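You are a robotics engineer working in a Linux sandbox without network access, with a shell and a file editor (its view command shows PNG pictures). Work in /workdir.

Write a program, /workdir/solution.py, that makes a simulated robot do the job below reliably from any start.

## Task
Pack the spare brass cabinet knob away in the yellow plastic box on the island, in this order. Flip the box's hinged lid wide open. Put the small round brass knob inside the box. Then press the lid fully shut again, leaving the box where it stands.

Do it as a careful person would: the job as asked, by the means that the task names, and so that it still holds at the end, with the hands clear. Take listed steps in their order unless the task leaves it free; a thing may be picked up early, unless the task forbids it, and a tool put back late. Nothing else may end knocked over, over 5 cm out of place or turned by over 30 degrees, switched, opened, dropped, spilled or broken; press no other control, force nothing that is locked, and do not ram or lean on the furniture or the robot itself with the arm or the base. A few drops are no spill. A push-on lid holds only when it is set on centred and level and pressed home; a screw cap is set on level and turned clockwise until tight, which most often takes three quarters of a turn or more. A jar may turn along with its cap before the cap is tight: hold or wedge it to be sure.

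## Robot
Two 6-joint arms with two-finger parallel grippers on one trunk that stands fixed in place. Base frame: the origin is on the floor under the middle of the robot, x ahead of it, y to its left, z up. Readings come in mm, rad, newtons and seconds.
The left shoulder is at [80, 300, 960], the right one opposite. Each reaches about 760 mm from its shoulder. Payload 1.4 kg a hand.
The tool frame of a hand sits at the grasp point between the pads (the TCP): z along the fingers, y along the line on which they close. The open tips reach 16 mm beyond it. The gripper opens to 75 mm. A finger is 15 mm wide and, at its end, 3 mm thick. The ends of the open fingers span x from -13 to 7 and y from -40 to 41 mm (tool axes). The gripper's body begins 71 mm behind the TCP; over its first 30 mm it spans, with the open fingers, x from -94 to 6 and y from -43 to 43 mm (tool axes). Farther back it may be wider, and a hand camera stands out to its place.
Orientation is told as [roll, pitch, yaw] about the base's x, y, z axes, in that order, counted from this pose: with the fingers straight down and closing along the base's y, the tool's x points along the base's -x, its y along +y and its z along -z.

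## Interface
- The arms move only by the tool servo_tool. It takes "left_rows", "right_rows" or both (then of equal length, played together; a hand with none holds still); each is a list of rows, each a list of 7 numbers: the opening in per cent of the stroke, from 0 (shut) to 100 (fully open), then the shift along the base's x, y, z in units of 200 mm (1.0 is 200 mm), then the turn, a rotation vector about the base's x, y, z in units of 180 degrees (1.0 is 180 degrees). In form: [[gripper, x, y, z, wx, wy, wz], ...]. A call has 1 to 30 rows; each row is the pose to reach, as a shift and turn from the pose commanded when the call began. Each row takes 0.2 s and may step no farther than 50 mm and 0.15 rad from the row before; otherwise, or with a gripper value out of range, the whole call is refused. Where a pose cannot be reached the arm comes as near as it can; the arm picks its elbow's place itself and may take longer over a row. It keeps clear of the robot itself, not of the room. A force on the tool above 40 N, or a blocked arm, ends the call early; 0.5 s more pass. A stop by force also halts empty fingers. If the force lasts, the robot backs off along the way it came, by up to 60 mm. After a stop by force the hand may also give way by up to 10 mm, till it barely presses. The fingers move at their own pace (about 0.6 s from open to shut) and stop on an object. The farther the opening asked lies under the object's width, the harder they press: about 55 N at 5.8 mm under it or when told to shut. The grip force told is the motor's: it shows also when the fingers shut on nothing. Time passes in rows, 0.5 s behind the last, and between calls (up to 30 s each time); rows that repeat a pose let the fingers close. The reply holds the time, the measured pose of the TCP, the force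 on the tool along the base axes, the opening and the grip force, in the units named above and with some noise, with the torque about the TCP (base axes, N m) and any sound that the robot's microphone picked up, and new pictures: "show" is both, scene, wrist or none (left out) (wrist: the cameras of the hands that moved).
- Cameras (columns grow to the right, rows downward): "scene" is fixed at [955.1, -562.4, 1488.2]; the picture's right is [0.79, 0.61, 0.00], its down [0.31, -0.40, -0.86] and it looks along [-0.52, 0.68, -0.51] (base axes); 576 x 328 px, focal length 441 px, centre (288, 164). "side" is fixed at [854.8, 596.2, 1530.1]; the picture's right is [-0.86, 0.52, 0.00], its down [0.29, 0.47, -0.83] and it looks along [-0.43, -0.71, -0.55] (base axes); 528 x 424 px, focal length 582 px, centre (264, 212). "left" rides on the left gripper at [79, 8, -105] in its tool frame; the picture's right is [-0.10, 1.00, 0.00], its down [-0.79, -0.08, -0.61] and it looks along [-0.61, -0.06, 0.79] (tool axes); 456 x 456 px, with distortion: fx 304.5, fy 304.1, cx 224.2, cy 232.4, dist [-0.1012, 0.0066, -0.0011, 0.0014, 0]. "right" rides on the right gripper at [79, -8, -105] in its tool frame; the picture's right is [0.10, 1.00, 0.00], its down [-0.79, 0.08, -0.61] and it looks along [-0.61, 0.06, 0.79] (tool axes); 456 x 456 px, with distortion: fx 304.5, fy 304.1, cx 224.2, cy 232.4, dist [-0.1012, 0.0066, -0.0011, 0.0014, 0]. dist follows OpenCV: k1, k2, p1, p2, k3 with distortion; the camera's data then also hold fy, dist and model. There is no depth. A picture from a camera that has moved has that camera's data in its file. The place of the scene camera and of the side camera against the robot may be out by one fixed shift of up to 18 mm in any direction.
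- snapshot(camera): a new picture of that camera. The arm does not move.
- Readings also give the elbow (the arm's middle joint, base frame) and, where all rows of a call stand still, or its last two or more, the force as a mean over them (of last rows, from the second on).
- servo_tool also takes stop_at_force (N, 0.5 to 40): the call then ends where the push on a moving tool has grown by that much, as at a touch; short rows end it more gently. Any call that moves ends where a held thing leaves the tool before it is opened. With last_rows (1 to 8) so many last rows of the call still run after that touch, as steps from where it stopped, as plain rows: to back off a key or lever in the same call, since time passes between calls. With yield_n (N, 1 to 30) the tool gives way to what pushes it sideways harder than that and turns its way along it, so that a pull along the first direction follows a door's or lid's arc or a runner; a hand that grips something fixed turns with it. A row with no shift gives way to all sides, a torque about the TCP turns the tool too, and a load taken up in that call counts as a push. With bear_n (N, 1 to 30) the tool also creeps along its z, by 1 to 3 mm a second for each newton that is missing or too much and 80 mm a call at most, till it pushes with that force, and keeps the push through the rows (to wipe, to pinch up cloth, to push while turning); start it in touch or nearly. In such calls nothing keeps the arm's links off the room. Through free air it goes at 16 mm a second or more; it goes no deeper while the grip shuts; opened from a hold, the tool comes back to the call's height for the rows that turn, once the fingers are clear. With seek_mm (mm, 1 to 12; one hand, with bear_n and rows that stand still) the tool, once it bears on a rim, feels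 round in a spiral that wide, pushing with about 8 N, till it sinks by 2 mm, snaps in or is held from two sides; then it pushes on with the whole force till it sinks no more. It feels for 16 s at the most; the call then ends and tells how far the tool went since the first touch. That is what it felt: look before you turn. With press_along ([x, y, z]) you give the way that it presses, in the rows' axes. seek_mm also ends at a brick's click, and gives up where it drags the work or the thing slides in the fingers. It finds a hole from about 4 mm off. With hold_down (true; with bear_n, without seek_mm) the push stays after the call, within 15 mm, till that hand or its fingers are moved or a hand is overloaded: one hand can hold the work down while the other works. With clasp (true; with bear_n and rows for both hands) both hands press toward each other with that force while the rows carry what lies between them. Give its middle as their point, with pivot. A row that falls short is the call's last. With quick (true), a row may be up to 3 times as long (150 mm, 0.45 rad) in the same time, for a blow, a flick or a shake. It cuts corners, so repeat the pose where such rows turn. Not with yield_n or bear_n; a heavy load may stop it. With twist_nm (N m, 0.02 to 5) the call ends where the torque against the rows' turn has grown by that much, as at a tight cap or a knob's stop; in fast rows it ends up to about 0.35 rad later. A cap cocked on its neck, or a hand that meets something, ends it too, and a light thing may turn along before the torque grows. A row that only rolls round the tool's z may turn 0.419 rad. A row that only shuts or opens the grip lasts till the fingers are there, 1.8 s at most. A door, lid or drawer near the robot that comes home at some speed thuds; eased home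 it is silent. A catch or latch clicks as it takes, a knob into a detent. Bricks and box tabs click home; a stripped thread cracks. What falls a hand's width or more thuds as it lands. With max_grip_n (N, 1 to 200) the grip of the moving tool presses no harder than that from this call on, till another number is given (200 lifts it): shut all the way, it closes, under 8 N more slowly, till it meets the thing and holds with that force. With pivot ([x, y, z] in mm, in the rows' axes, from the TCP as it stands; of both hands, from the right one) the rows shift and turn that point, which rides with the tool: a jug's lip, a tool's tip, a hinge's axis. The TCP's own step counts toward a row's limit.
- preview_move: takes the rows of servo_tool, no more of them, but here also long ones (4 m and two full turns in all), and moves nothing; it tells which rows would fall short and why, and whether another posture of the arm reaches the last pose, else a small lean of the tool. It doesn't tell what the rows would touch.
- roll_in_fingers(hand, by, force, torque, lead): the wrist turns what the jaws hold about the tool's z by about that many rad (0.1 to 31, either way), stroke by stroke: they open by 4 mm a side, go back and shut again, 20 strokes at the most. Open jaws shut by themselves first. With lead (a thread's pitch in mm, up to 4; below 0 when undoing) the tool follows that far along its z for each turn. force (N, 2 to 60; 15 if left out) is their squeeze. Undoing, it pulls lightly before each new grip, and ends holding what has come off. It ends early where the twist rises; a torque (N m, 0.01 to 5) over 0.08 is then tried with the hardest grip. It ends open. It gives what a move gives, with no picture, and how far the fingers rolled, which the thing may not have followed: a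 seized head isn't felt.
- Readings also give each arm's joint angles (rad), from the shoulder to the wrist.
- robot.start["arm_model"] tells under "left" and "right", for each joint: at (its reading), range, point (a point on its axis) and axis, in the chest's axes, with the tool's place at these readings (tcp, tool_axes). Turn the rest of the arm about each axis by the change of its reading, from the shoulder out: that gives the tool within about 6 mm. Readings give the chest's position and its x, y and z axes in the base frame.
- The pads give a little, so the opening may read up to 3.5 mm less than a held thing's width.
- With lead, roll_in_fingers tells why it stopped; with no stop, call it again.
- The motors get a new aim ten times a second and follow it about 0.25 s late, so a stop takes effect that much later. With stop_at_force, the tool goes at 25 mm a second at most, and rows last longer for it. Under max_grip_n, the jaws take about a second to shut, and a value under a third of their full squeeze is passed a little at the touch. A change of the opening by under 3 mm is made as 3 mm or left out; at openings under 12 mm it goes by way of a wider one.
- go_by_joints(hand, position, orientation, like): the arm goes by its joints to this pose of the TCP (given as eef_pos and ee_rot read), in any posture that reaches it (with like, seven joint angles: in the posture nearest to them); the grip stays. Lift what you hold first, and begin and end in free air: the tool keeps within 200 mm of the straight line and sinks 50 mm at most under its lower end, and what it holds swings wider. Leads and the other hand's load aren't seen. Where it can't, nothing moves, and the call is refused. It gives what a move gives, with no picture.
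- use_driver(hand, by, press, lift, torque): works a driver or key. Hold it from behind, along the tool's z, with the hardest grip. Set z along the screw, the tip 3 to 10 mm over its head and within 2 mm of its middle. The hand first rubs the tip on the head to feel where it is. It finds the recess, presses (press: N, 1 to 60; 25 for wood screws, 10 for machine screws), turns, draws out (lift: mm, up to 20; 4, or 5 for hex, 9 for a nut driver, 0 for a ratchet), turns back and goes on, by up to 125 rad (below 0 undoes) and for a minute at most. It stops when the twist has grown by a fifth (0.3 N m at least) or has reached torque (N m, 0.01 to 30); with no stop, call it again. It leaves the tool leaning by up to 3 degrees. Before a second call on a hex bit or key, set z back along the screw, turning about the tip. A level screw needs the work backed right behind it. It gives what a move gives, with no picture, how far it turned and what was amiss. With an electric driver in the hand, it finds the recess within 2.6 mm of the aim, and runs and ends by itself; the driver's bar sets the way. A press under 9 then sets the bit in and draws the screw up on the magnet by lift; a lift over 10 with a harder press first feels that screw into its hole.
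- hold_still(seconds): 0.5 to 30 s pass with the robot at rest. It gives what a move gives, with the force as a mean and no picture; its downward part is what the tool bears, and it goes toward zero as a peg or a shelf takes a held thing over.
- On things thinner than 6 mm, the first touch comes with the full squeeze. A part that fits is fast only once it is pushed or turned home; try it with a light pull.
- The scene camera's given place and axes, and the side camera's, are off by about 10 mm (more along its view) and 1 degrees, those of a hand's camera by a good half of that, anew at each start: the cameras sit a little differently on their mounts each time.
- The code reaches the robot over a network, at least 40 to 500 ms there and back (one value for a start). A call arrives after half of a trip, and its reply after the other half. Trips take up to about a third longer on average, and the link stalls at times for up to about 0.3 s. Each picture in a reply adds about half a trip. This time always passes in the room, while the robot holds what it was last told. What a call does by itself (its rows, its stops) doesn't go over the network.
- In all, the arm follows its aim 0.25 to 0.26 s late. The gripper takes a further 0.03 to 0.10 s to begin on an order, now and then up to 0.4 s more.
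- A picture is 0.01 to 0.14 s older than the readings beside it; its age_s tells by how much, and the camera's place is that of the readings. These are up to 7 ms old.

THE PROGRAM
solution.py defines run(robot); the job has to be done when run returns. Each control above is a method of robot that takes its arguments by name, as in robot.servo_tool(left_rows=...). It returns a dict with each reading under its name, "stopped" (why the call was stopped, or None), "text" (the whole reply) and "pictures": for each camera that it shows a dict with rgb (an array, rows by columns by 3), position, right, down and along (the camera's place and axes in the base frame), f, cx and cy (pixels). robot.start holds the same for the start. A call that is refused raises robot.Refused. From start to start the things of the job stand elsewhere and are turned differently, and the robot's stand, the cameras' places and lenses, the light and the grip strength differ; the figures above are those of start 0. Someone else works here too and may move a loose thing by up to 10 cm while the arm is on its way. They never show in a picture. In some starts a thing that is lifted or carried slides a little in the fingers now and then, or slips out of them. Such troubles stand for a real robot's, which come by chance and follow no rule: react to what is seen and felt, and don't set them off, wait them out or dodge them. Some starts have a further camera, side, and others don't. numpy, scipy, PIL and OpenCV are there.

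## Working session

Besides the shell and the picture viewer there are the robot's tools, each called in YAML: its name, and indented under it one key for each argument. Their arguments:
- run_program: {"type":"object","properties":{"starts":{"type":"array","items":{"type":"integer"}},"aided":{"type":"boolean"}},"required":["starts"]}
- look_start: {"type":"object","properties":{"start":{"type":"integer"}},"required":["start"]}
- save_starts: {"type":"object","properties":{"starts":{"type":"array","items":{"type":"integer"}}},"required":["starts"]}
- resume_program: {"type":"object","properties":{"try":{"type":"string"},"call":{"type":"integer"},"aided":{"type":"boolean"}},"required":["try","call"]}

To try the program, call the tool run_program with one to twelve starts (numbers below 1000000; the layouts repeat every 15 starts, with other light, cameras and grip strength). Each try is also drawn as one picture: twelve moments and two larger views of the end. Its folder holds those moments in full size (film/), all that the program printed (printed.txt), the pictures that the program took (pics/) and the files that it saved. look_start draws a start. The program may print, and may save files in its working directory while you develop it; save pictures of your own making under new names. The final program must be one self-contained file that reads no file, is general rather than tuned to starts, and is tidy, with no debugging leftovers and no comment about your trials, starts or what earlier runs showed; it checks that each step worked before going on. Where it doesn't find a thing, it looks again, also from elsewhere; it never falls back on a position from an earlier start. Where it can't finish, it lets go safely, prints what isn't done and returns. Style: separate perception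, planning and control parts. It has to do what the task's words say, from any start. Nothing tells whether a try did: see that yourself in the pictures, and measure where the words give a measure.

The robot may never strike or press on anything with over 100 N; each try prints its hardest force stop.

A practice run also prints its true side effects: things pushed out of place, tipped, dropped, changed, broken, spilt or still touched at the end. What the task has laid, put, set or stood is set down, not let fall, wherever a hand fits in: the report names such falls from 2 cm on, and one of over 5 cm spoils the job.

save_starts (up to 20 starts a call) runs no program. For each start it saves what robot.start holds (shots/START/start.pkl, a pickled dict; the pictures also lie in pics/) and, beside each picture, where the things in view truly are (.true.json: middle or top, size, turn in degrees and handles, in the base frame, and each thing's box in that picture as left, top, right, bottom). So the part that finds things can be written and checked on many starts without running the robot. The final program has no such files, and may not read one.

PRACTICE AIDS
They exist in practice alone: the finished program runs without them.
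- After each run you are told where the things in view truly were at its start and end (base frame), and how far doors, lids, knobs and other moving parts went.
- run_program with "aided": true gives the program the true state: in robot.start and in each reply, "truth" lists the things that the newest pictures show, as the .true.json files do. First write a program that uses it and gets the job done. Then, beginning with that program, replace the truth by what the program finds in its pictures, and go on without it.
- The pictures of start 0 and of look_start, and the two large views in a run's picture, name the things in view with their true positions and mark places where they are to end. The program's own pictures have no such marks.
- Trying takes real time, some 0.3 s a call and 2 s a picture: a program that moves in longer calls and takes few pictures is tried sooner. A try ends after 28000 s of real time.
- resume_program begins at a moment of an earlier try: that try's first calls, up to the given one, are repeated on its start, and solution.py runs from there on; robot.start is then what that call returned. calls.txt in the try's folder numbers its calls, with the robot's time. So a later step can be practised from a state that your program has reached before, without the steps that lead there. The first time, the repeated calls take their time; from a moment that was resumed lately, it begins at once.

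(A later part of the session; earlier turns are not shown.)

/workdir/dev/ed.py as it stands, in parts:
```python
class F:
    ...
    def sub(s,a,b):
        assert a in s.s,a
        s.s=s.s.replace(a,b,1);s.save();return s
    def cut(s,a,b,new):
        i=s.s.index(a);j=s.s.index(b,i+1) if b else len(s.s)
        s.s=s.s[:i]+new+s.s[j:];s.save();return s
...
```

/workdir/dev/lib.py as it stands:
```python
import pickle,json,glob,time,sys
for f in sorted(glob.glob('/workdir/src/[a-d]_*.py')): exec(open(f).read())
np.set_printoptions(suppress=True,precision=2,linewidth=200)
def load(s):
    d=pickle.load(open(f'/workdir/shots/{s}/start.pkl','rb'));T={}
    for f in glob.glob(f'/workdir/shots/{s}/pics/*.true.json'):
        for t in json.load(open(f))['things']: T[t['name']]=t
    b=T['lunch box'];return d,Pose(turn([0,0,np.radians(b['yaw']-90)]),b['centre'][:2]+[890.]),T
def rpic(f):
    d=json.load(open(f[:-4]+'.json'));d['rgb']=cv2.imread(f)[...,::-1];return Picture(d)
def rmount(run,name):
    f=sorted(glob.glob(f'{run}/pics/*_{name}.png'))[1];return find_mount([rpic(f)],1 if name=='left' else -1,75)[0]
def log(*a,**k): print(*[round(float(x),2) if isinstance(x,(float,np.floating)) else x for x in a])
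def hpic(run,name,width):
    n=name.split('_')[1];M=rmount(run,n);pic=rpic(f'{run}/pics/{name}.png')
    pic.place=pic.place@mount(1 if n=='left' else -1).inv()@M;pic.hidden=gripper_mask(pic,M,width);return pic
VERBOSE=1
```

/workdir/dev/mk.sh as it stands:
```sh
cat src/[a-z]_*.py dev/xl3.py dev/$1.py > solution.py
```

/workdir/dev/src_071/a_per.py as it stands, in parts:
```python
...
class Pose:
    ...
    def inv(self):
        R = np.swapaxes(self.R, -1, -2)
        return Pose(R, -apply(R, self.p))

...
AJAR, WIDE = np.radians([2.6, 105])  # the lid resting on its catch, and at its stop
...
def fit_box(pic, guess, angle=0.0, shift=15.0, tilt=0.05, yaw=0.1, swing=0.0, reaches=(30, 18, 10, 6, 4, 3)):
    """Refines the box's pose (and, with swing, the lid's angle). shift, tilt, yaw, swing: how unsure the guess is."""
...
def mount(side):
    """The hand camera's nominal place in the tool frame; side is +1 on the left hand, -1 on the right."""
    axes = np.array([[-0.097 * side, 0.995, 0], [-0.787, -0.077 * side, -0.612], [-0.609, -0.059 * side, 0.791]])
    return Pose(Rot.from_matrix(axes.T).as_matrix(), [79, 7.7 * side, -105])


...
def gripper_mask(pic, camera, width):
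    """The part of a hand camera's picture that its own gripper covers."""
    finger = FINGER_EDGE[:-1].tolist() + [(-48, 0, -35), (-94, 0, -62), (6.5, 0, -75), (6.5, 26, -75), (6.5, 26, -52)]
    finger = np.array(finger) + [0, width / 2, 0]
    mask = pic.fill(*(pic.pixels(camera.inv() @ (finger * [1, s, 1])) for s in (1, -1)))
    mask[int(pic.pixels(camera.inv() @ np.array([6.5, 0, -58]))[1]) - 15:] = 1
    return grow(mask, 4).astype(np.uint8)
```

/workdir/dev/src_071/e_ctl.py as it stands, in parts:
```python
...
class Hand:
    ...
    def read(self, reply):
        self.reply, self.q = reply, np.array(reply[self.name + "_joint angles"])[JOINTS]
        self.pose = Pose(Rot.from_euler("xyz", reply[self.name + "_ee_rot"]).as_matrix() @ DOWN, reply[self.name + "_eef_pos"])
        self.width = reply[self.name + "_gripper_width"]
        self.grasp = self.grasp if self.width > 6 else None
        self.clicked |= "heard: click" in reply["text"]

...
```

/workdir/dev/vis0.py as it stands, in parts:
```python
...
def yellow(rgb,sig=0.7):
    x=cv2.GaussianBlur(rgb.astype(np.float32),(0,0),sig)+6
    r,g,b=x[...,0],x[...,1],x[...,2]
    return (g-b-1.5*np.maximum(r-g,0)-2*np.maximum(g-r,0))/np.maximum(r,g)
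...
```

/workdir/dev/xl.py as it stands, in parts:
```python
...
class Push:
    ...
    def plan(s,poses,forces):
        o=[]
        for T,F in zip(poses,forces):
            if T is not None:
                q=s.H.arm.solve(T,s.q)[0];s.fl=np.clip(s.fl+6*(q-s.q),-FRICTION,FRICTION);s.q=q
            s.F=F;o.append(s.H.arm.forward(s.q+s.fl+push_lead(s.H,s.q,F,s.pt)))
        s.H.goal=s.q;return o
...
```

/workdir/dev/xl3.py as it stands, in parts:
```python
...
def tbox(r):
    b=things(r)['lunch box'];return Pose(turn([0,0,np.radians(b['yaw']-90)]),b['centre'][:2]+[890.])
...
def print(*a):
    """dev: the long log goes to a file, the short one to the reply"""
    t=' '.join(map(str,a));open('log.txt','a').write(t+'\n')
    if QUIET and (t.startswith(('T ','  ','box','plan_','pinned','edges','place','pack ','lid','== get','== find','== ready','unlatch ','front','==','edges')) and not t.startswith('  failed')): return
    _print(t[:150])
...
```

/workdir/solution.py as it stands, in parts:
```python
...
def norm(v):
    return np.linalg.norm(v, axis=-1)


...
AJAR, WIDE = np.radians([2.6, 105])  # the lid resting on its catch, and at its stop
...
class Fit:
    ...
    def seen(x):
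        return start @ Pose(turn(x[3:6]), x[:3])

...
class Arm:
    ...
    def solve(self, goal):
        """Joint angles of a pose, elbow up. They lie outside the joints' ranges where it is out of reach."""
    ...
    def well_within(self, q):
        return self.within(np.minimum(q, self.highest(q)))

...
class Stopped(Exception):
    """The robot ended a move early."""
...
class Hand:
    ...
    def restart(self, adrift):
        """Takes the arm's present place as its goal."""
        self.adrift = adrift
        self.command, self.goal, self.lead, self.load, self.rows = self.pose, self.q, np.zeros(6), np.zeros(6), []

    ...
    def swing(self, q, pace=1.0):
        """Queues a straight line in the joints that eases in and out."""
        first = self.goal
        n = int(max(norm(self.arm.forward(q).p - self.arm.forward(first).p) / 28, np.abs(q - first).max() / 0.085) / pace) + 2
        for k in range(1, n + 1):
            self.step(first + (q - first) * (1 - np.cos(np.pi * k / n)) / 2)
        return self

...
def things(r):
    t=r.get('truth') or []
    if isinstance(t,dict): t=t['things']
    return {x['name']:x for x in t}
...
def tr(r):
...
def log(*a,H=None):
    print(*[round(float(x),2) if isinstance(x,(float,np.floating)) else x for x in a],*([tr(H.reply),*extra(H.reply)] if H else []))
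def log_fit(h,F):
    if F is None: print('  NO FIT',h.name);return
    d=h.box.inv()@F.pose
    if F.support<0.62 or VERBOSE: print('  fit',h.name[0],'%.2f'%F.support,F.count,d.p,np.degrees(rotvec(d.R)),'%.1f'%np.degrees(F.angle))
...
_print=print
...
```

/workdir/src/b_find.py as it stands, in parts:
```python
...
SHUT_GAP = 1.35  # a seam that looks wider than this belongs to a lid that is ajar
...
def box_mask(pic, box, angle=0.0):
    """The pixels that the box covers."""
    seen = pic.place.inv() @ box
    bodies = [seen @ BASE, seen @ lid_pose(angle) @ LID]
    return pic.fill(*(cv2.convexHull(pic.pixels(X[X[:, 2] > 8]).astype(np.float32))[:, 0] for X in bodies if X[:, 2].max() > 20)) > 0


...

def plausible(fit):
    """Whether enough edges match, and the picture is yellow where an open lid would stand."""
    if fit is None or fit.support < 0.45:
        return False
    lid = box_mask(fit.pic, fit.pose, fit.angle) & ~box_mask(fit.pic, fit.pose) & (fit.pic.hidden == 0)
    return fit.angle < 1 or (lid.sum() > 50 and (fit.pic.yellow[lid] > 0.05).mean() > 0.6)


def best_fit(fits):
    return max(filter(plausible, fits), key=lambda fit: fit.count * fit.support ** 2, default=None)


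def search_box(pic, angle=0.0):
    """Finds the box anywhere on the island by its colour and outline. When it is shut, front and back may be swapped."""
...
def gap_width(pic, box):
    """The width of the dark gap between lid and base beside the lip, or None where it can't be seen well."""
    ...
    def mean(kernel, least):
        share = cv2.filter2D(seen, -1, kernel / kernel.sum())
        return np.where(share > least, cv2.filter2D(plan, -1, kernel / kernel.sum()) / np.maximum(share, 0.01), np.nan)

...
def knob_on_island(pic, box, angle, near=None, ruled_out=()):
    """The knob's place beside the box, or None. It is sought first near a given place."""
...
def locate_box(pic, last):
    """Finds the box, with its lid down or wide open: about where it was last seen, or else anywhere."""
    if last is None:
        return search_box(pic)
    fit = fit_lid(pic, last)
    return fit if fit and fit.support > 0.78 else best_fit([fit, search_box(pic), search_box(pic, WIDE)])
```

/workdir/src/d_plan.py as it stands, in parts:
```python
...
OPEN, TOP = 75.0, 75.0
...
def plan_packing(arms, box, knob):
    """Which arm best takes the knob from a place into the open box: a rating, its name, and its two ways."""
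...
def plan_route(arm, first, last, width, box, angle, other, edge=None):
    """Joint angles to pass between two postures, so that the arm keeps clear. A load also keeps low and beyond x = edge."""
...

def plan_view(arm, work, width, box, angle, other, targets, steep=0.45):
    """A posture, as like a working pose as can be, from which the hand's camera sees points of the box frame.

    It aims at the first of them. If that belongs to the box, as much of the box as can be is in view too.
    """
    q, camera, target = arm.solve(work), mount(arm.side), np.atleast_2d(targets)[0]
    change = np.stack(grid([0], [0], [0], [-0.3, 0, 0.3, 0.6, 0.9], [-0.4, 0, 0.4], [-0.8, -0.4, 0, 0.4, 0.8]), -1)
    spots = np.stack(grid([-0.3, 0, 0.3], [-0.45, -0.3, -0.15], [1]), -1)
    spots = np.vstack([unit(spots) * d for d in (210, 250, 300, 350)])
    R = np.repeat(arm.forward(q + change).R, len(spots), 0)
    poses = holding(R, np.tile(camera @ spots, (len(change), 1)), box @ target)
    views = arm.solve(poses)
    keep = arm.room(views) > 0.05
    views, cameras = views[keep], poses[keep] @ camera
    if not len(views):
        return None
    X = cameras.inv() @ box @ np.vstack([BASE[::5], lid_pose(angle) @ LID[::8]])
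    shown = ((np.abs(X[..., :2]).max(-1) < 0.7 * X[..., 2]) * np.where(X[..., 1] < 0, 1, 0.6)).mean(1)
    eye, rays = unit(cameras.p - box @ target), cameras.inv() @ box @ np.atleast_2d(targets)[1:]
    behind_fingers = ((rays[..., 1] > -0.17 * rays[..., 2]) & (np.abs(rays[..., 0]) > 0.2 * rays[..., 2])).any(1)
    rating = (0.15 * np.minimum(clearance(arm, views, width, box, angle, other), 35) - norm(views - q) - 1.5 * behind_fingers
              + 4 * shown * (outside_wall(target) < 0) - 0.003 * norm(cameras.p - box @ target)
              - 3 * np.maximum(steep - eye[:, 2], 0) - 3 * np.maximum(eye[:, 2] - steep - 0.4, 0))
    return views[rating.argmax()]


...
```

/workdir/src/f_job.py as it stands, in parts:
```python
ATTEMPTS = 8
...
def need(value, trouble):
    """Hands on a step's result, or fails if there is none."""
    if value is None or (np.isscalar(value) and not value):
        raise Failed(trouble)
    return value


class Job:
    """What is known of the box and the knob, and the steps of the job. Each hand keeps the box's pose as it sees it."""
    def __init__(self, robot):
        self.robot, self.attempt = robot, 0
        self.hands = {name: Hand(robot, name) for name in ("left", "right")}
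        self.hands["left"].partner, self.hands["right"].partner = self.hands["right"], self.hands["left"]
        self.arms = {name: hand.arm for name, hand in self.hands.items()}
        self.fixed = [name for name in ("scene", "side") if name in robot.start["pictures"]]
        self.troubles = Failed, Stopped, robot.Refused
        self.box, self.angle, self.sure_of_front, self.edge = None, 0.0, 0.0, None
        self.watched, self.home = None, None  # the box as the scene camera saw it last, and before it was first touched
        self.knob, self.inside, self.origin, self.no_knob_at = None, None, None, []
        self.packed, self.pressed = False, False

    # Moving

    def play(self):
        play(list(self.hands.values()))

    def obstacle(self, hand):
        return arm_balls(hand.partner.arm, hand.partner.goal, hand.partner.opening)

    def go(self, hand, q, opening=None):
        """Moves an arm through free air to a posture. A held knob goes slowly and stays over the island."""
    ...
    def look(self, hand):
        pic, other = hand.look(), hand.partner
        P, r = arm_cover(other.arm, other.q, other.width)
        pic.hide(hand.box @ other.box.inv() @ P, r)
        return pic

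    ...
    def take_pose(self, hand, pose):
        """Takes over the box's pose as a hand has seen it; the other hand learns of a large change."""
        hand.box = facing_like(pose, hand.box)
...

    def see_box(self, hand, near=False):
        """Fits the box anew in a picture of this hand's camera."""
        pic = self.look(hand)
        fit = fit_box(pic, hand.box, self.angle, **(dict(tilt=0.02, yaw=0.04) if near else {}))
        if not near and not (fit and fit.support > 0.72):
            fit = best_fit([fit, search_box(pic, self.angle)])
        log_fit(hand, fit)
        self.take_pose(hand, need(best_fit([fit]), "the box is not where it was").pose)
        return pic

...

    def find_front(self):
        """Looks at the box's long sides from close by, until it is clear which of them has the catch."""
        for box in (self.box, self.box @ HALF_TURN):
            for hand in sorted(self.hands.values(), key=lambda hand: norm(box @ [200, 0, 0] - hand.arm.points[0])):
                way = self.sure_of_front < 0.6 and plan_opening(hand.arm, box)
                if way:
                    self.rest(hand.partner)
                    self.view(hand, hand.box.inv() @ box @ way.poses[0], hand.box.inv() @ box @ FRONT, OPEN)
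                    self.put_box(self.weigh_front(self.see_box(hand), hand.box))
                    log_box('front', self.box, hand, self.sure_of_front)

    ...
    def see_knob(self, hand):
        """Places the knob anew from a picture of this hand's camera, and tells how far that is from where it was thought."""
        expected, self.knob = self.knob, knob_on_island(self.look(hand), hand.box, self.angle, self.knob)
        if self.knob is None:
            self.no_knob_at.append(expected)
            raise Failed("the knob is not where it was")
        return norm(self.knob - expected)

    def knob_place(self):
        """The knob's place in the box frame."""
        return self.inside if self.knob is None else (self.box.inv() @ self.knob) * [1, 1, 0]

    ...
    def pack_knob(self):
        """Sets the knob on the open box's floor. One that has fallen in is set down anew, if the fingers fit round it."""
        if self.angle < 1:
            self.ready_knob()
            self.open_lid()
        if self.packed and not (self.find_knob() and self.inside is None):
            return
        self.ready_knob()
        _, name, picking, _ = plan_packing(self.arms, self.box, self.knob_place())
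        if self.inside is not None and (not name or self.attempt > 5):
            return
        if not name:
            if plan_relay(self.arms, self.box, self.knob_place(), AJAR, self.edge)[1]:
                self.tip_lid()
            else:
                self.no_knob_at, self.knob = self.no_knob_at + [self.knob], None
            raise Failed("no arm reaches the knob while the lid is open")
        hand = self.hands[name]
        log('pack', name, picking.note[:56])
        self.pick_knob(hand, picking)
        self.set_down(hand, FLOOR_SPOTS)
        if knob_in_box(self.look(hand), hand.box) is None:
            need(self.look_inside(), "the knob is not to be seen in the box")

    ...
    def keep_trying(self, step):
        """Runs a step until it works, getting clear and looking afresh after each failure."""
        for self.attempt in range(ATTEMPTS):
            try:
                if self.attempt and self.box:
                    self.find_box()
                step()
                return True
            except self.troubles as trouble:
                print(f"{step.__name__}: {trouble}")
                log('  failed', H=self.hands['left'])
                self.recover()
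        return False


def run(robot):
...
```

View /workdir/dev/m.png

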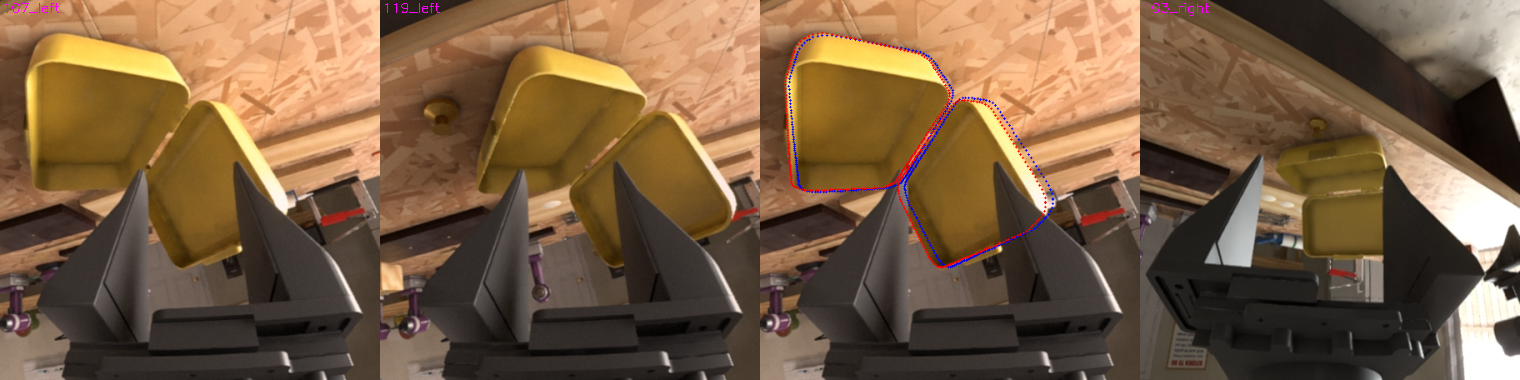

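```bash
cd /workdir && cat > dev/s31.py <<'E'
exec(open('/workdir/dev/lib.py').read())
VERBOSE=0
import os,re
from multiprocessing import Pool
def one(run):
    s=int(run.split('start')[1]);d,b,T=load(s%15);out=[]
    M={n:rmount(run,n) for n in ('left','right')}
    for f in sorted(glob.glob(run+'/pics/*.png'))[4:]:
        n=f[:-4].split('_')[-1];pic=rpic(f)
        if n in M:
            pic.place=pic.place@mount(1 if n=='left' else -1).inv()@M[n];pic.hidden=gripper_mask(pic,M[n],75)|gripper_mask(pic,M[n],48)
        fits=[fit_box(pic,b),fit_box(pic,b,WIDE)]
        if not fits[1] or fits[1].support<0.45: continue
        fit=fits[1];lid=box_mask(pic,fit.pose,WIDE)&~box_mask(pic,fit.pose)&(pic.hidden==0)
        if lid.sum()<50: continue
        y=pic.yellow[lid]>0.05;c=pic.chroma[...,1][lid]
        out.append((f[5:],fits[0].support if fits[0] else 0,fit.support,y.mean(),(y|(c<-0.8)).mean()))
    return out
runs=sorted(glob.glob('runs/07[12]*')+glob.glob('runs/066*'))
with Pool(2) as p: R=sum(p.map(one,runs),[])
pickle.dump(R,open('dev/lidshare.pkl','wb'))
A=np.array([r[1:] for r in R]);print(len(A))
for k in (2,3): print(np.histogram(A[:,k],np.linspace(0,1,11))[0])
for r in R:
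    if 0.3<r[3]<0.75 or abs(r[4]-r[3])>0.25: print(r[0],*np.round(r[1:],2))
E
time python3 dev/s31.py
```

```text
649
[192  43  47  21  44  22   6  12  34 228]
[192  43  43  16  39  23   7  11  31 244]
066_start30/pics/004_scene.png 0.94 0.57 0.45 0.45
066_start30/pics/006_left.png 0.96 0.66 0.48 0.48
066_start30/pics/009_scene.png 0.92 0.63 0.43 0.43
066_start30/pics/092_scene.png 0.92 0.54 0.47 0.47
066_start30/pics/094_left.png 0.95 0.68 0.46 0.46
066_start30/pics/108_scene.png 0.92 0.54 0.46 0.46
066_start30/pics/110_left.png 0.91 0.62 0.48 0.48
066_start30/pics/191_scene.png 0.92 0.54 0.49 0.49
066_start30/pics/193_left.png 0.9 0.63 0.46 0.46
066_start30/pics/205_scene.png 0.92 0.55 0.49 0.49
066_start30/pics/207_left.png 0.95 0.61 0.47 0.47
066_start30/pics/268_scene.png 0.92 0.58 0.51 0.51
066_start30/pics/270_left.png 0.95 0.62 0.47 0.47
066_start38/pics/004_scene.png 1.0 0.62 0.5 0.5
066_start38/pics/011_scene.png 1.0 0.64 0.51 0.51
066_start38/pics/028_right.png 0.83 0.69 0.31 0.31
066_start38/pics/032_right.png 0.82 0.6 0.31 0.31
066_start38/pics/040_right.png 0.81 0.62 0.31 0.31
066_start38/pics/047_right.png 0.82 0.61 0.31 0.31
066_start38/pics/053_right.png 0.82 0.62 0.34 0.34
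066_start41/pics/003_right.png 0.97 0.58 0.39 0.39
066_start41/pics/112_right.png 0.59 0.86 0.65 0.91
066_start46/pics/006_left.png 0.94 0.6 0.39 0.39
066_start46/pics/009_scene.png 1.0 0.51 0.41 0.41
066_start49/pics/006_right.png 0.9 0.45 0.49 0.49
066_start49/pics/055_left.png 0.82 0.51 0.41 0.41
066_start50/pics/005_side.png 0.92 0.61 0.58 0.58
066_start50/pics/026_right.png 0.92 0.46 0.32 0.33
066_start50/pics/029_right.png 0.82 0.51 0.43 0.43
066_start50/pics/031_right.png 0.84 0.5 0.41 0.41
066_start50/pics/038_right.png 0.81 0.5 0.39 0.39
066_start50/pics/044_right.png 0.75 0.47 0.47 0.47
066_start52/pics/145_left.png 0.12 0.84 0.7 0.7
071_start30/pics/004_scene.png 0.94 0.57 0.44 0.45
071_start30/pics/006_left.png 0.95 0.64 0.48 0.48
071_start30/pics/009_scene.png 0.91 0.63 0.44 0.44
071_start30/pics/115_left.png 0.81 0.92 0.41 0.41
071_start30/pics/169_scene.png 0.92 0.47 0.57 0.58
071_start30/pics/171_left.png 0.95 0.67 0.5 0.5
071_start34/pics/175_right.png 0.96 0.46 0.33 0.33
071_start37/pics/006_left.png 0.98 0.61 0.41 0.41
071_start37/pics/058_left.png 0.97 0.53 0.42 0.42
071_start37/pics/060_left.png 0.93 0.62 0.46 0.46
071_start37/pics/062_left.png 0.9 0.63 0.44 0.44
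071_start37/pics/066_left.png 0.9 0.59 0.44 0.44
071_start37/pics/071_left.png 0.89 0.6 0.44 0.44
071_start37/pics/077_left.png 0.87 0.59 0.52 0.52
071_start37/pics/090_left.png 0.89 0.47 0.6 0.6
071_start37/pics/102_right.png 0.45 0.86 0.59 0.59
071_start37/pics/157_left.png 0.93 0.6 0.42 0.42
071_start43/pics/220_right.png 0.32 0.83 0.61 0.61
071_start45/pics/017_right.png 0.89 0.54 0.64 0.64
071_start45/pics/053_right.png 0.9 0.49 0.6 0.6
071_start45/pics/056_right.png 0.87 0.6 0.6 0.6
071_start55/pics/048_right.png 0.83 0.46 0.31 0.31
071_start57/pics/004_scene.png 1.0 0.52 0.51 0.51
071_start57/pics/019_scene.png 1.0 0.53 0.51 0.51
071_start57/pics/080_right.png 0.9 0.47 0.32 0.32
072_start37/pics/006_left.png 0.95 0.6 0.41 0.41
072_start37/pics/051_left.png 0.94 0.53 0.42 0.42
072_start37/pics/054_left.png 0.91 0.59 0.45 0.45
072_start37/pics/056_left.png 0.92 0.62 0.44 0.44
072_start37/pics/061_left.png 0.89 0.6 0.43 0.43
072_start37/pics/068_left.png 0.88 0.55 0.42 0.42
072_start37/pics/074_left.png 0.84 0.61 0.51 0.51
072_start37/pics/081_left.png 0.91 0.45 0.31 0.31
072_start37/pics/095_right.png 0.52 0.78 0.58 0.58
072_start37/pics/155_left.png 0.93 0.61 0.38 0.38
072_start43/pics/070_right.png 0.55 0.83 0.66 0.77
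072_start43/pics/076_right.png 0.55 0.63 0.52 0.52
072_start43/pics/087_right.png 0.55 0.7 0.62 0.62
072_start60/pics/026_right.png 0.93 0.83 0.56 0.56
072_start60/pics/029_right.png 0.68 0.78 0.39 0.39
072_start60/pics/034_right.png 0.89 0.89 0.35 0.35
072_start60/pics/038_right.png 0.89 0.71 0.52 0.52
072_start61/pics/098_right.png 0.46 0.92 0.52 0.52
072_start63/pics/104_left.png 0.21 0.89 0.59 0.59
072_start64/pics/006_right.png 0.88 0.46 0.51 0.51
072_start64/pics/018_right.png 0.77 0.58 0.42 0.42
072_start64/pics/131_right.png 0.92 0.49 0.53 0.53
072_start65/pics/099_left.png 0.73 0.84 0.46 0.71
072_start65/pics/107_left.png 0.44 0.77 0.36 0.98
072_start65/pics/112_left.png 0.76 0.86 0.46 0.64
072_start65/pics/119_left.png 0.51 0.83 0.21 0.81
072_start65/pics/125_left.png 0.76 0.89 0.49 0.74
072_start65/pics/132_left.png 0.44 0.78 0.37 0.98
072_start65/pics/137_left.png 0.8 0.85 0.4 0.68
072_start65/pics/144_left.png 0.5 0.81 0.23 0.8
072_start65/pics/149_left.png 0.76 0.89 0.33 0.7
072_start65/pics/156_left.png 0.5 0.79 0.21 0.82
072_start65/pics/161_left.png 0.78 0.84 0.43 0.6
072_start65/pics/168_left.png 0.44 0.8 0.21 0.82
072_start65/pics/173_left.png 0.82 0.84 0.38 0.66
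072_start65/pics/180_left.png 0.43 0.77 0.36 0.98
072_start66/pics/004_scene.png 0.98 0.54 0.51 0.51
072_start66/pics/009_scene.png 0.97 0.54 0.5 0.5
072_start66/pics/083_right.png 0.56 0.82 0.72 0.99
072_start66/pics/087_right.png 0.5 0.69 0.73 0.98
072_start66/pics/112_right.png 0.49 0.75 0.72 0.99
072_start66/pics/151_scene.png 0.97 0.53 0.5 0.5
072_start66/pics/158_scene.png 0.97 0.54 0.5 0.5
072_start67/pics/143_left.png 0.0 0.9 0.7 0.7
real	7m11.774s
user	12m40.232s
sys	0m13.749s
```

```bash
cd /workdir && python3 - <<'E'
import cv2,numpy as np
L=['072_start61/pics/098_right','072_start63/pics/104_left','071_start30/pics/115_left','072_start43/pics/076_right','072_start37/pics/095_right']
cv2.imwrite('dev/m.png',np.hstack([cv2.resize(cv2.imread(f'runs/{n}.png'),(280,280),interpolation=cv2.INTER_AREA) for n in L]))
E
```

```text
(no output)
```

View /workdir/dev/m.png

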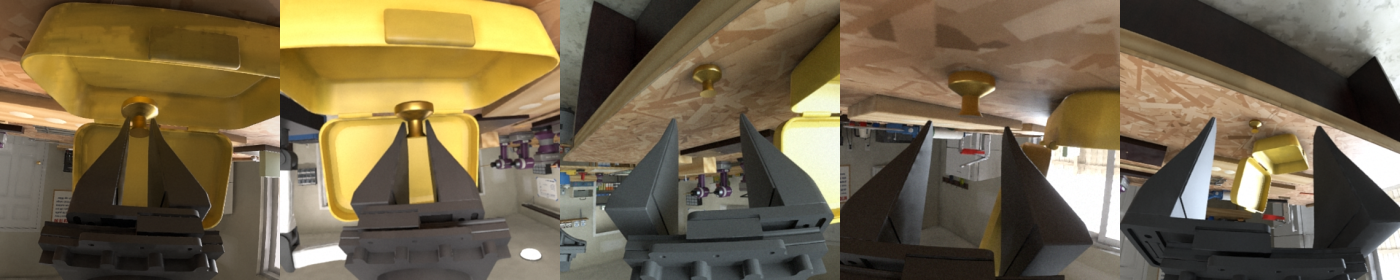

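```bash
cd /workdir && python3 - <<'E'
exec(open('dev/ed.py').read())
b=F('b_find.py')
b.cut('def plausible(fit):','def best_fit','''def plausible(fit):
    """Whether enough edges match, and the picture is yellow, save for glare, where an open lid would stand."""
    if fit is None or fit.support < 0.45:
        return False
    pic = fit.pic
    yellow = (pic.yellow > 0.05) | (pic.chroma[..., 1] < -0.8)
    lid = box_mask(pic, fit.pose, fit.angle) & ~box_mask(pic, fit.pose) & (pic.hidden == 0) & (yellow | (pic.colour[..., 1] < 235))
    return fit.angle < 1 or (lid.sum() > 50 and yellow[lid].mean() > 0.6)


''')
p=F('d_plan.py')
p.sub('def plan_view(arm, work, width, box, angle, other, targets, steep=0.45):','def plan_view(arm, work, width, box, angle, other, targets, steep=0.45, shunned=()):')
p.sub('''as much of the box as can be is in view too.
''','''as much of the box as can be is in view too.
    The camera keeps away from the shunned places.
''')
p.sub('''              - 3 * np.maximum(steep - eye[:, 2], 0) - 3 * np.maximum(eye[:, 2] - steep - 0.4, 0))
''','''              - 3 * np.maximum(steep - eye[:, 2], 0) - 3 * np.maximum(eye[:, 2] - steep - 0.4, 0)
              - 3 * sum(norm(cameras.p - place) < 80 for place in shunned))
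''')
j=F('f_job.py')
j.sub('''        self.packed, self.pressed = False, False
''','''        self.packed, self.pressed = False, False
        self.poor_views = []  # places from where a hand's camera didn't show what was looked for
''')
j.cut('    def see_box(self, hand, near=False):','    def find_front','''    def seen(self, pic, found, trouble):
        """Hands on what was found in a picture, or fails and notes the view as a poor one."""
        self.poor_views += [pic.place.p] * (found is None)
        return need(found, trouble)

    def see_box(self, hand, near=False):
        """Fits the box anew in a picture of this hand's camera. After failures, a fit from close by can be done without."""
        pic = self.look(hand)
        fit = fit_box(pic, hand.box, self.angle, **(dict(tilt=0.02, yaw=0.04) if near else {}))
        if not near and not (fit and fit.support > 0.72):
            fit = best_fit([fit, search_box(pic, self.angle)])
        log_fit(hand, fit)
        if plausible(fit) or not (near and self.attempt > 2):
            self.take_pose(hand, self.seen(pic, best_fit([fit]), "the box is not where it was").pose)
        return pic

    def view(self, hand, work, targets, opening, steep=0.45):
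        """Takes a hand's camera to where it sees points of the box frame, in a posture near that of its work."""
        q = plan_view(hand.arm, hand.box @ work, opening, hand.box, self.angle, self.obstacle(hand), targets, steep, self.poor_views)
        self.go(hand, q, opening)

    def see_lid(self, hand, work, target):
        """Looks from the front whether the lid is shut, ajar or wide open."""
        self.view(hand, work, target, OPEN)
        pic = self.look(hand)
        fit = self.seen(pic, locate_box(pic, hand.box), "the box is not where it was")
        log_fit(hand, fit)
        self.take_pose(hand, fit.pose)
        gap = gap_width(pic, hand.box)
        log('lid', np.degrees(fit.angle), gap, H=hand)
        self.angle = WIDE if fit.angle > 1 else min(self.angle, AJAR) if gap is None else 0.0 if gap < SHUT_GAP else AJAR
        return fit

''')
j.cut('        expected, self.knob = self.knob, knob_on_island(self.look(hand)','    def knob_place','''        pic, expected = self.look(hand), self.knob
        self.knob = knob_on_island(pic, hand.box, self.angle, expected)
        self.no_knob_at += [expected] * (self.knob is None)
        return norm(self.seen(pic, self.knob, "the knob is not where it was") - expected)

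''')
j.sub('''        _, name, picking, _ = plan_packing(self.arms, self.box, self.knob_place())
''','''        plans = [plan_packing({name: arm}, self.box, self.knob_place()) for name, arm in self.arms.items()]
        worse, better = sorted(plans, key=lambda plan: plan[0])
        _, name, picking, _ = worse if self.attempt in (3, 5) and worse[0] > 0.5 else better
''')
j.sub('''        for self.attempt in range(ATTEMPTS):''','''        self.poor_views = []
        for self.attempt in range(ATTEMPTS):''')
E
cat > dev/x4.py <<'E'


# dev: lets go of the knob once on its way into the box
FR={}
_cd=Job.come_down
def come_down(self,hand,way,into_box):
    if hand.grasp and into_box and not FR:
        f=FR['f']=FRACS[int(things(self.robot.start)['lunch box']['centre'][0])%len(FRACS)]
        q=hand.arm.well_within(hand.arm.solve(hand.box@way.poses[0]))
        for via in plan_route(hand.arm,hand.goal,q,hand.opening,hand.box,self.angle,self.obstacle(hand),self.edge+95): hand.swing(via,0.6)
        n=len(hand.rows);k=max(int(f*n),1)
        hand.rows=hand.rows[:k]+[(p,40.) for p,o in (hand.rows+hand.rows[-1:]*3)[k:k+3]]
        self.play();hand.opening=40.;hand.grasp=None
        hand.goal=hand.q;hand.restart(adrift=True)
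        _print('DROP',f,n,tr(hand.reply))
        raise Stopped('dev drop')
    return _cd(self,hand,way,into_box)
Job.come_down=come_down
FRACS=[1.0,0.6,0.8,1.0,0.5,0.7,0.9]
E
sh dev/mk.sh x4 && python3 -c "
import solution
for s,x in enumerate([601,489,510,493,440,536,515,622,454,531,520,516,519,591,499]): print(s,solution.FRACS[x%7],end='; ')"
```

```text
0 0.9; 1 0.9; 2 0.9; 3 1.0; 4 0.9; 5 0.5; 6 0.5; 7 0.9; 8 0.9; 9 0.9; 10 0.8; 11 0.7; 12 0.6; 13 1.0; 14 0.8; 
```

```bash
cd /workdir && python3 - <<'E'
s=open('dev/x4.py').read()
s=s.replace("FRACS[int(things(self.robot.start)['lunch box']['centre'][0])%len(FRACS)]","FRACS[int(tbox(self.robot.start).p[0])]")
s=s.replace("FRACS=[1.0,0.6,0.8,1.0,0.5,0.7,0.9]","FRACS=dict(zip([601,489,510,493,440,536,515,622,454,531,520,516,519,591,499],[.7,.75,.65,1,.55,1,.5,.8,.6,.7,.8,.62,1,.72,.75]))")
open('dev/x4.py','w').write(s)
E
sh dev/mk.sh x4 && python3 -c "import solution"
```

```text
(no output)
```

run_program:
  starts: [65,68,69,70,71,72,73,74]
  aided: true

```text
start 65: the program ran to its end; ended at 294 s after 121 calls; force stops 0; side effects: none; picture: runs/073_start65/film.png
truly, at the start (base frame, mm): lunch box lid middle [535.0, 6.0, 957.0], turned to -0.0 degrees (shut 0.0, open 105.0); brass cabinet knob middle [534.0, -195.0, 903.0], turned -131.0 degrees; lunch box middle [536.0, 8.0, 911.0], turned -32.0 degrees
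truly, at the end (base frame, mm): lunch box lid middle [535.0, 10.0, 957.0], turned to -0.0 degrees (shut 0.0, open 105.0); brass cabinet knob middle [527.0, 13.0, 907.0], turned 160.0 degrees; lunch box middle [537.0, 12.0, 912.0], turned -35.0 degrees; shelf edge with loose banding middle [760.0, 350.0, 899.0], turned 90.0 degrees
truly, parts that move: lunch box lid turns from 0 (shut) to 105 (open) degrees: -0 at the start, -0 to 105 on the way, -0 at the end
pried 19 2.38  |box -4,-1,1 -3d lid 2.4
DROP 1 17  |box 1,4,1 -3d lid 105.0
pack_knob: dev drop
  failed  |box 1,4,1 -3d lid 105.0
REALIGN right True [-2.8  1.3  6.5]
Done: the knob is in the box and the lid is latched.

start 68: the program ran to its end; ended at 353 s after 141 calls; force stops 0; side effects: none; picture: runs/073_start68/film.png
truly, at the start (base frame, mm): lunch box lid middle [455.0, -11.0, 957.0], turned to -0.0 degrees (shut 0.0, open 105.0); brass cabinet knob middle [513.0, -233.0, 903.0], turned 25.0 degrees; lunch box middle [454.0, -8.0, 911.0], turned 21.0 degrees; shelf edge with loose banding middle [710.0, 350.0, 899.0], turned 90.0 degrees; undrilled drawer front middle [740.0, -320.0, 899.0], turned 88.0 degrees
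truly, at the end (base frame, mm): lunch box lid middle [455.0, -8.0, 957.0], turned to -0.0 degrees (shut 0.0, open 105.0); brass cabinet knob middle [524.0, 14.0, 907.0], turned 63.0 degrees; lunch box middle [454.0, -6.0, 912.0], turned 21.0 degrees; shelf edge with loose banding middle [710.0, 350.0, 899.0], turned 90.0 degrees; undrilled drawer front middle [740.0, -320.0, 899.0], turned 88.0 degrees
truly, parts that move: lunch box lid turns from 0 (shut) to 105 (open) degrees: -0 at the start, -0 to 105 on the way, -0 at the end
pried 19 2.78  |box 0,-3,1 -1d lid 2.4
DROP 0.6 19  |box 0,2,1 0d lid 105.0
pack_knob: dev drop
  failed  |box 0,2,1 0d lid 105.0
REALIGN right True [-0.2  2.5 -1.5]
pack_knob: the box is not where it was
  failed  |box 0,2,1 0d lid 105.0
Done: the knob is in the box and the lid is latched.

start 69: the program ran to its end; ended at 358 s after 142 calls; force stops 1, the hardest at 40 N; side effects: none; picture: runs/073_start69/film.png
truly, at the start (base frame, mm): lunch box lid middle [529.0, 27.0, 957.0], turned to -0.0 degrees (shut 0.0, open 105.0); brass cabinet knob middle [437.0, -201.0, 903.0], turned 1.0 degrees; lunch box middle [531.0, 29.0, 911.0], turned -53.0 degrees
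truly, at the end (base frame, mm): lunch box lid middle [539.0, 37.0, 957.0], turned to -0.0 degrees (shut 0.0, open 105.0); brass cabinet knob middle [569.0, -2.0, 907.0], turned 53.0 degrees; lunch box middle [541.0, 39.0, 912.0], turned -54.0 degrees; shelf edge with loose banding middle [760.0, 350.0, 899.0], turned 90.0 degrees
truly, parts that move: lunch box lid turns from 0 (shut) to 105 (open) degrees: -0 at the start, -0 to 105 on the way, -0 at the end
pried 19 3.07  |box -1,-1,1 0d lid 2.5
DROP 0.7 19  |box 8,6,1 0d lid 105.0
pack_knob: dev drop
  failed  |box 8,6,1 0d lid 105.0
REALIGN right True [-0.1  3.9 -3.5]
shut_lid: stopped in row 9 (left hand): the force on the tool passed its limit at 40 N (the readings are from after the stop); the commanded pose is n
  failed  |box 11,9,1 -1d lid -0.0 heard: click
REALIGN left True [-4.3  3.6 -9.7]
REALIGN right True [-0.1  1.7 -1.7]
Done: the knob is in the box and the lid is latched.

start 70: the program ran to its end; ended at 312 s after 141 calls; force stops 0; side effects: none; picture: runs/073_start70/film.png
truly, at the start (base frame, mm): lunch box lid middle [518.0, 81.0, 957.0], turned to -0.0 degrees (shut 0.0, open 105.0); brass cabinet knob middle [486.0, -77.0, 903.0], turned -112.0 degrees; lunch box middle [520.0, 82.0, 911.0], turned -65.0 degrees; shelf edge with loose banding middle [710.0, 350.0, 899.0], turned 90.0 degrees; undrilled drawer front middle [740.0, -320.0, 899.0], turned 88.0 degrees
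truly, at the end (base frame, mm): lunch box lid middle [516.0, 81.0, 957.0], turned to -0.0 degrees (shut 0.0, open 105.0); brass cabinet knob middle [526.0, 79.0, 907.0], turned 31.0 degrees; lunch box middle [518.0, 82.0, 912.0], turned -65.0 degrees; shelf edge with loose banding middle [710.0, 350.0, 899.0], turned 90.0 degrees; undrilled drawer front middle [740.0, -320.0, 899.0], turned 88.0 degrees
truly, parts that move: lunch box lid turns from 0 (shut) to 105 (open) degrees: -0 at the start, -0 to 105 on the way, -0 at the end
pried 19 2.42  |box -2,1,1 -1d lid 2.4
DROP 0.8 31  |box -3,0,1 -1d lid 105.0
pack_knob: dev drop
  failed  |box -3,0,1 -1d lid 105.0
REALIGN left True [-0.3  0.5  4.5]
Done: the knob is in the box and the lid is latched.

start 71: the program ran to its end; ended at 616 s after 318 calls; force stops 0; side effects: knob was dropped, not set down; brass cabinet knob was let fall 18 cm into its place; picture: runs/073_start71/film.png
truly, at the start (base frame, mm): lunch box lid middle [517.0, -65.0, 957.0], turned to -0.0 degrees (shut 0.0, open 105.0); brass cabinet knob middle [567.0, -279.0, 903.0], turned -124.0 degrees; lunch box middle [516.0, -68.0, 911.0], turned 165.0 degrees; shelf edge with loose banding middle [710.0, 350.0, 899.0], turned 90.0 degrees; undrilled drawer front middle [740.0, -320.0, 899.0], turned 88.0 degrees
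truly, at the end (base frame, mm): lunch box lid middle [485.0, -182.0, 1000.0], turned to 105.0 degrees (shut 0.0, open 105.0); brass cabinet knob middle [586.0, -126.0, 907.0], turned -138.0 degrees; lunch box middle [516.0, -74.0, 912.0], turned 164.0 degrees; shelf edge with loose banding middle [710.0, 350.0, 899.0], turned 90.0 degrees; undrilled drawer front middle [740.0, -320.0, 899.0], turned 88.0 degrees
truly, parts that move: lunch box lid turns from 0 (shut) to 105 (open) degrees: -0 at the start, -0 to 105 on the way, 105 at the end
pried 19 0.49  |box 2,0,1 -2d lid -0.0
pried 22 4.96  |box 1,0,1 -2d lid 2.4
DROP 0.62 66  |box 0,-6,1 -1d lid 105.0
pack_knob: dev drop
  failed  |box 0,-6,1 -1d lid 105.0 heard: thud
REALIGN right True [-2.   1.4  7.1]
pack_knob: the knob is not to be seen
  failed  |box 0,-6,1 -1d lid 105.0
pack_knob: the knob is not to be seen
  failed  |box 0,-6,1 -1d lid 105.0
pack_knob: the knob is not to be seen
  failed  |box 0,-6,1 -1d lid 105.0
pack_knob: the knob is not to be seen
  failed  |box 0,-6,1 -1d lid 105.0
pack_knob: the knob is not to be seen
  failed  |box 0,-6,1 -1d lid 105.0
pack_knob: the knob is not to be seen
  failed  |box 0,-6,1 -1d lid 105.0
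pack_knob: the knob is not to be seen
  failed  |box 0,-6,1 -1d lid 105.0
Not done: putting the knob in, shutting the lid, leaving the box in its place

start 72: the program ran to its end; ended at 396 s after 171 calls; force stops 0; side effects: brass cabinet knob was let fall 4 cm into its place; picture: runs/073_start72/film.png
truly, at the start (base frame, mm): lunch box lid middle [519.0, -78.0, 957.0], turned to -0.0 degrees (shut 0.0, open 105.0); brass cabinet knob middle [451.0, -317.0, 903.0], turned 156.0 degrees; lunch box middle [519.0, -75.0, 911.0], turned 9.0 degrees; shelf edge with loose banding middle [710.0, 300.0, 899.0], turned 90.0 degrees; undrilled drawer front middle [740.0, -370.0, 899.0], turned 88.0 degrees
truly, at the end (base frame, mm): lunch box lid middle [519.0, -73.0, 957.0], turned to -0.0 degrees (shut 0.0, open 105.0); brass cabinet knob middle [492.0, -74.0, 907.0], turned -179.0 degrees; lunch box middle [518.0, -70.0, 912.0], turned 9.0 degrees; shelf edge with loose banding middle [710.0, 300.0, 899.0], turned 90.0 degrees; undrilled drawer front middle [740.0, -370.0, 899.0], turned 88.0 degrees
truly, parts that move: lunch box lid turns from 0 (shut) to 105 (open) degrees: -0 at the start, -0 to 105 on the way, -0 at the end
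pried 19 2.55  |box 1,-1,1 0d lid 2.3
DROP 1 20  |box 0,4,1 0d lid 105.0
pack_knob: dev drop
  failed  |box 0,4,1 0d lid 105.0
REALIGN right True [-2.2  2.3  6.4]
pack_knob: stopped in row 5 (right hand): the held thing left the tool; the commanded pose is now the measured one
  failed  |box 0,4,1 0d lid 105.0
REALIGN right True [-0.8 -0.9 -0.4]
REALIGN left True [ 1.  -0.6 -1.3]
pack_knob: stopped in row 6 (right hand): the held thing left the tool; the commanded pose is now the measured one
  failed  |box 0,4,1 0d lid 105.0
REALIGN right True [-2.9  0.1 -1. ]
REALIGN left True [-0.5 -0.   0.2]
Done: the knob is in the box and the lid is latched.

start 73: the program ran to its end; ended at 350 s after 149 calls; force stops 0; side effects: knob was dropped, not set down; brass cabinet knob was let fall 7 cm into its place; picture: runs/073_start73/film.png
truly, at the start (base frame, mm): lunch box lid middle [589.0, 83.0, 957.0], turned to -0.0 degrees (shut 0.0, open 105.0); brass cabinet knob middle [652.0, -89.0, 903.0], turned -84.0 degrees; lunch box middle [591.0, 82.0, 911.0], turned -117.0 degrees; shelf edge with loose banding middle [810.0, 350.0, 899.0], turned 90.0 degrees; undrilled drawer front middle [840.0, -320.0, 899.0], turned 88.0 degrees
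truly, at the end (base frame, mm): lunch box lid middle [592.0, 83.0, 957.0], turned to -0.0 degrees (shut 0.0, open 105.0); brass cabinet knob middle [581.0, 94.0, 907.0], turned -51.0 degrees; lunch box middle [595.0, 81.0, 912.0], turned -117.0 degrees
truly, parts that move: lunch box lid turns from 0 (shut) to 105 (open) degrees: -0 at the start, -0 to 105 on the way, -0 at the end
pried 19 3.78  |box 0,1,1 0d lid 2.5
DROP 0.72 35  |box 3,-1,1 0d lid 105.0
pack_knob: dev drop
  failed  |box 3,-1,1 0d lid 105.0
REALIGN right True [-3.  -0.3 10.6]
Done: the knob is in the box and the lid is latched.

start 74: the program ran to its end; ended at 312 s after 131 calls; force stops 1, the hardest at 40 N; side effects: none; picture: runs/073_start74/film.png
truly, at the start (base frame, mm): lunch box lid middle [498.0, 218.0, 957.0], turned to -0.0 degrees (shut 0.0, open 105.0); brass cabinet knob middle [486.0, -21.0, 903.0], turned -25.0 degrees; lunch box middle [499.0, 220.0, 911.0], turned -31.0 degrees
truly, at the end (base frame, mm): lunch box lid middle [494.0, 216.0, 957.0], turned to -0.0 degrees (shut 0.0, open 105.0); brass cabinet knob middle [428.0, 212.0, 907.0], turned 39.0 degrees; lunch box middle [495.0, 218.0, 912.0], turned -30.0 degrees; shelf edge with loose banding middle [760.0, 400.0, 899.0], turned 90.0 degrees
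truly, parts that move: lunch box lid turns from 0 (shut) to 105 (open) degrees: -0 at the start, -0 to 105 on the way, -0 at the end
pried 19 0.3  |box -5,-5,1 1d lid -0.0
pried 22 2.68  |box -5,-5,1 1d lid 2.6
DROP 0.75 16  |box -3,-2,1 2d lid 105.0
pack_knob: dev drop
  failed  |box -3,-2,1 2d lid 105.0
REALIGN left True [-0.8  0.8  3. ]
shut_lid: stopped in row 10 (left hand): the force on the tool passed its limit at 40 N (the readings are from after the stop); the commanded pose is 
  failed  |box -4,-2,1 1d lid -0.0 heard: click
REALIGN left True [-8.7  0.8 -8.9]
REALIGN right True [-0.7  0.7  1.4]
Done: the knob is in the box and the lid is latched.
```

```bash
cd /workdir && for s in 68 71 72 73; do echo "--- $s"; sed -n '/dev drop/,/== pack_knob/p' runs/073_start$s/log.txt | grep -v -E "^(REALIGN|box |  failed)" | cut -c1-130 | head -22; grep -o "knob [0-9].* t[0-9]*" runs/073_start$s/trace.txt | tr '\n' ';'; echo; done; ls runs/073_start71/pics/*.png | xargs -n1 basename | sed 's/.png//' | sed -n '26,48p' | tr '\n' ' '
```

```text
--- 68
pack_knob: dev drop
  peaks [(0.12, array([ 716., -560.,  890.])), (0.11, array([ 664., -560.,  890.]))]
  peaks [(0.06, array([ 330., -480.,  890.])), (0.06, array([ 330., -240.,  890.]))]
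  inside 0.2 [ 2.2 88.1  4.7]
pack right r 2.99 room 0.49 spare 35 clear 24 low 54 tilt 38 z [ 0.
  grip 15.6  |box 0,2,1 0d lid 105.0
place r 2.17 room 0.71 spare 78 clear 28 low 54 tilt 37 z [-0.
  fit r 0.36 49 [-4.  14.6 -3. ] [-0.3 -0.6  0.9] 105.0
pack_knob: the box is not where it was
place r 2.15 room 0.50 spare 36 clear 22 low 45 tilt 40 z [-0.
  down 15.4  |box 0,2,1 0d lid 105.0
  peaks [(0.11, array([ 330., -140.,  890.])), (0.11, array([ 712., -560.,  890.]))]
  peaks [(0.07, array([ 330., -480.,  890.])), (0.05, array([ 330., -226.,  890.]))]
  inside 0.18 [ 9.5 75.2  4.9]
  inside 0.05 [  18.9 -102.     0.4]
  inside 0.19 [12.  94.2  2.3]
== pack_knob 281.4
knob 513,-233,903 t0;knob 513,-235,903 t1;knob 513,-236,965 t1;knob 528,21,907 t0;knob 531,16,907 t1;knob 530,17,967 t2;knob 463,-3,963 t2;knob 530,17,965 t3;knob 526,11,934 t3;knob 526,14,940 t4;knob 524,13,908 t4;knob 524,13,907 t0;
--- 71
pack_knob: dev drop
  peaks [(0.13, array([682., 146., 890.])), (0.12, array([686., 234., 890.]))]
  peaks [(0.13, array([370., 532., 890.])), (0.09, array([ 330., -322.,  890.]))]
  inside 0.24 [ -64.1 -150.     0.6]
  inside 0.11 [  61.1 -188.2   -3.4]
  inside 0.07 [-64.7  32.1   5.4]
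  inside 0.2 [ -76.  -141.7   -1.1]
  inside 0.09 [ -33.4 -103.4    0.2]
  inside 0.06 [  26.6 -162.4   -0.9]
  peaks [(0.09, array([ 724., -302.,  890.])), (0.06, array([ 330., -434.,  890.]))]
  peaks [(0.14, array([ 330., -260.,  890.])), (0.08, array([ 728., -244.,  890.]))]
  peaks [(0.14, array([ 330., -178.,  890.])), (0.08, array([352., 354., 890.]))]
  peaks [(0.12, array([330., 122., 890.])), (0.07, array([344., 556., 890.]))]
  peaks [(0.1, array([ 330., -218.,  890.])), (0.06, array([354., 318., 890.]))]
  peaks [(0.12, array([ 330., -236.,  890.])), (0.06, array([330., 174., 890.]))]
pack_knob: the knob is not to be seen
  peaks [(0.13, array([682., 142., 890.])), (0.13, array([684., 246., 890.]))]
  peaks [(0.1, array([ 330., -526.,  890.])), (0.1, array([366., 530., 890.]))]
  inside 0.24 [ -63.6 -145.3    1.6]
  inside 0.09 [  32.1 -182.    -1.5]
  inside 0.08 [-64.9  36.8   5.3]
  inside 0.07 [-64.5 -30.2   4. ]
knob 567,-279,903 t0;knob 566,-279,960 t2;knob 602,-228,1090 t8;knob 586,-126,907 t180;
--- 72
pack_knob: dev drop
  peaks [(0.13, array([ 754., -560.,  890.])), (0.1, array([ 698., -560.,  890.]))]
  peaks [(0.12, array([688., -44., 890.])), (0.06, array([ 758., -320.,  890.]))]
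  inside 0.29 [-31.    2.7   1.9]
pack right r 2.92 room 0.57 spare 42 clear 21 low 39 tilt 44 z [-0.
  grip 16.1  |box 0,4,1 0d lid 105.0
pack_knob: stopped in row 5 (right hand): the held thing left the tool; the commanded pose is now the measured one
  peaks [(0.12, array([ 754., -560.,  890.])), (0.11, array([ 702., -560.,  890.]))]
  peaks [(0.12, array([688., -44., 890.])), (0.06, array([ 756., -320.,  890.]))]
  inside 0.31 [-32.8  -2.2   2.4]
pack right r 2.95 room 0.48 spare 37 clear 21 low 47 tilt 41 z [-0.
  grip 16.1  |box 0,4,1 0d lid 105.0
pack_knob: stopped in row 6 (right hand): the held thing left the tool; the commanded pose is now the measured one
  peaks [(0.12, array([ 702., -560.,  890.])), (0.1, array([ 764., -424.,  890.]))]
  peaks [(0.12, array([682., -46., 890.])), (0.07, array([ 750., -324.,  890.]))]
  inside 0.37 [-45.8 -28.9   4. ]
pack right r 2.88 room 0.38 spare 41 clear 20 low 32 tilt 47 z [-0.
  grip 16.1  |box 0,4,1 0d lid 105.0
place r 2.05 room 1.14 spare 145 clear 20 low 32 tilt 46 z [-0
  fit r 0.60 129 [-2.4 -0.8 10.8] [-0.1  1.  -0.2] 105.0
  down 16.1  |box 0,4,1 0d lid 105.0
  inside 0.31 [-20.7   2.    1.8]
knob 451,-317,903 t0;knob 452,-316,964 t0;knob 512,-45,907 t0;knob 510,-43,907 t1;knob 507,-45,907 t0;knob 505,-42,907 t2;knob 479,-37,907 t0;knob 477,-36,907 t0;knob 476,-36,963 t1;knob 487,-79,949 t4;knob 487,-76,933 t4;knob 488,-75,931 t3;knob 487,-75,933 t3;knob 490,-74,937 t3;knob 491,-74,908 t3;knob 491,-74,907 t0;
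--- 73
pack_knob: dev drop
  peaks [(0.07, array([430., 256., 890.])), (0.07, array([ 408., -370.,  890.]))]
  peaks [(0.09, array([ 336., -248.,  890.])), (0.07, array([798., 394., 890.]))]
  inside 0.19 [-19.5   7.9   3.4]
pack left r 2.88 room 0.55 spare 41 clear 32 low 30 tilt 47 z [-0.
  grip 32.8  |box 3,-1,1 0d lid 105.0
place r 2.08 room 0.71 spare 58 clear 22 low 29 tilt 47 z [-0.
  down 32.8  |box 3,-1,1 0d lid 105.0
  inside 0.29 [ 8.3 -5.9  2.9]
== pack_knob 267.9
knob 652,-89,903 t0;knob 651,-91,960 t1;knob 604,65,907 t109;knob 607,69,907 t109;knob 607,69,964 t108;knob 591,80,960 t107;knob 593,82,933 t107;knob 596,83,938 t107;knob 592,86,908 t107;knob 582,94,907 t109;
101_left 106_left 112_left 117_left 124_left 128_right 130_right 133_right 135_right 140_right 146_right 148_right 157_scene 159_right 161_scene 162_side 164_right 168_left 171_right 174_right 176_right 179_left 181_left 
```

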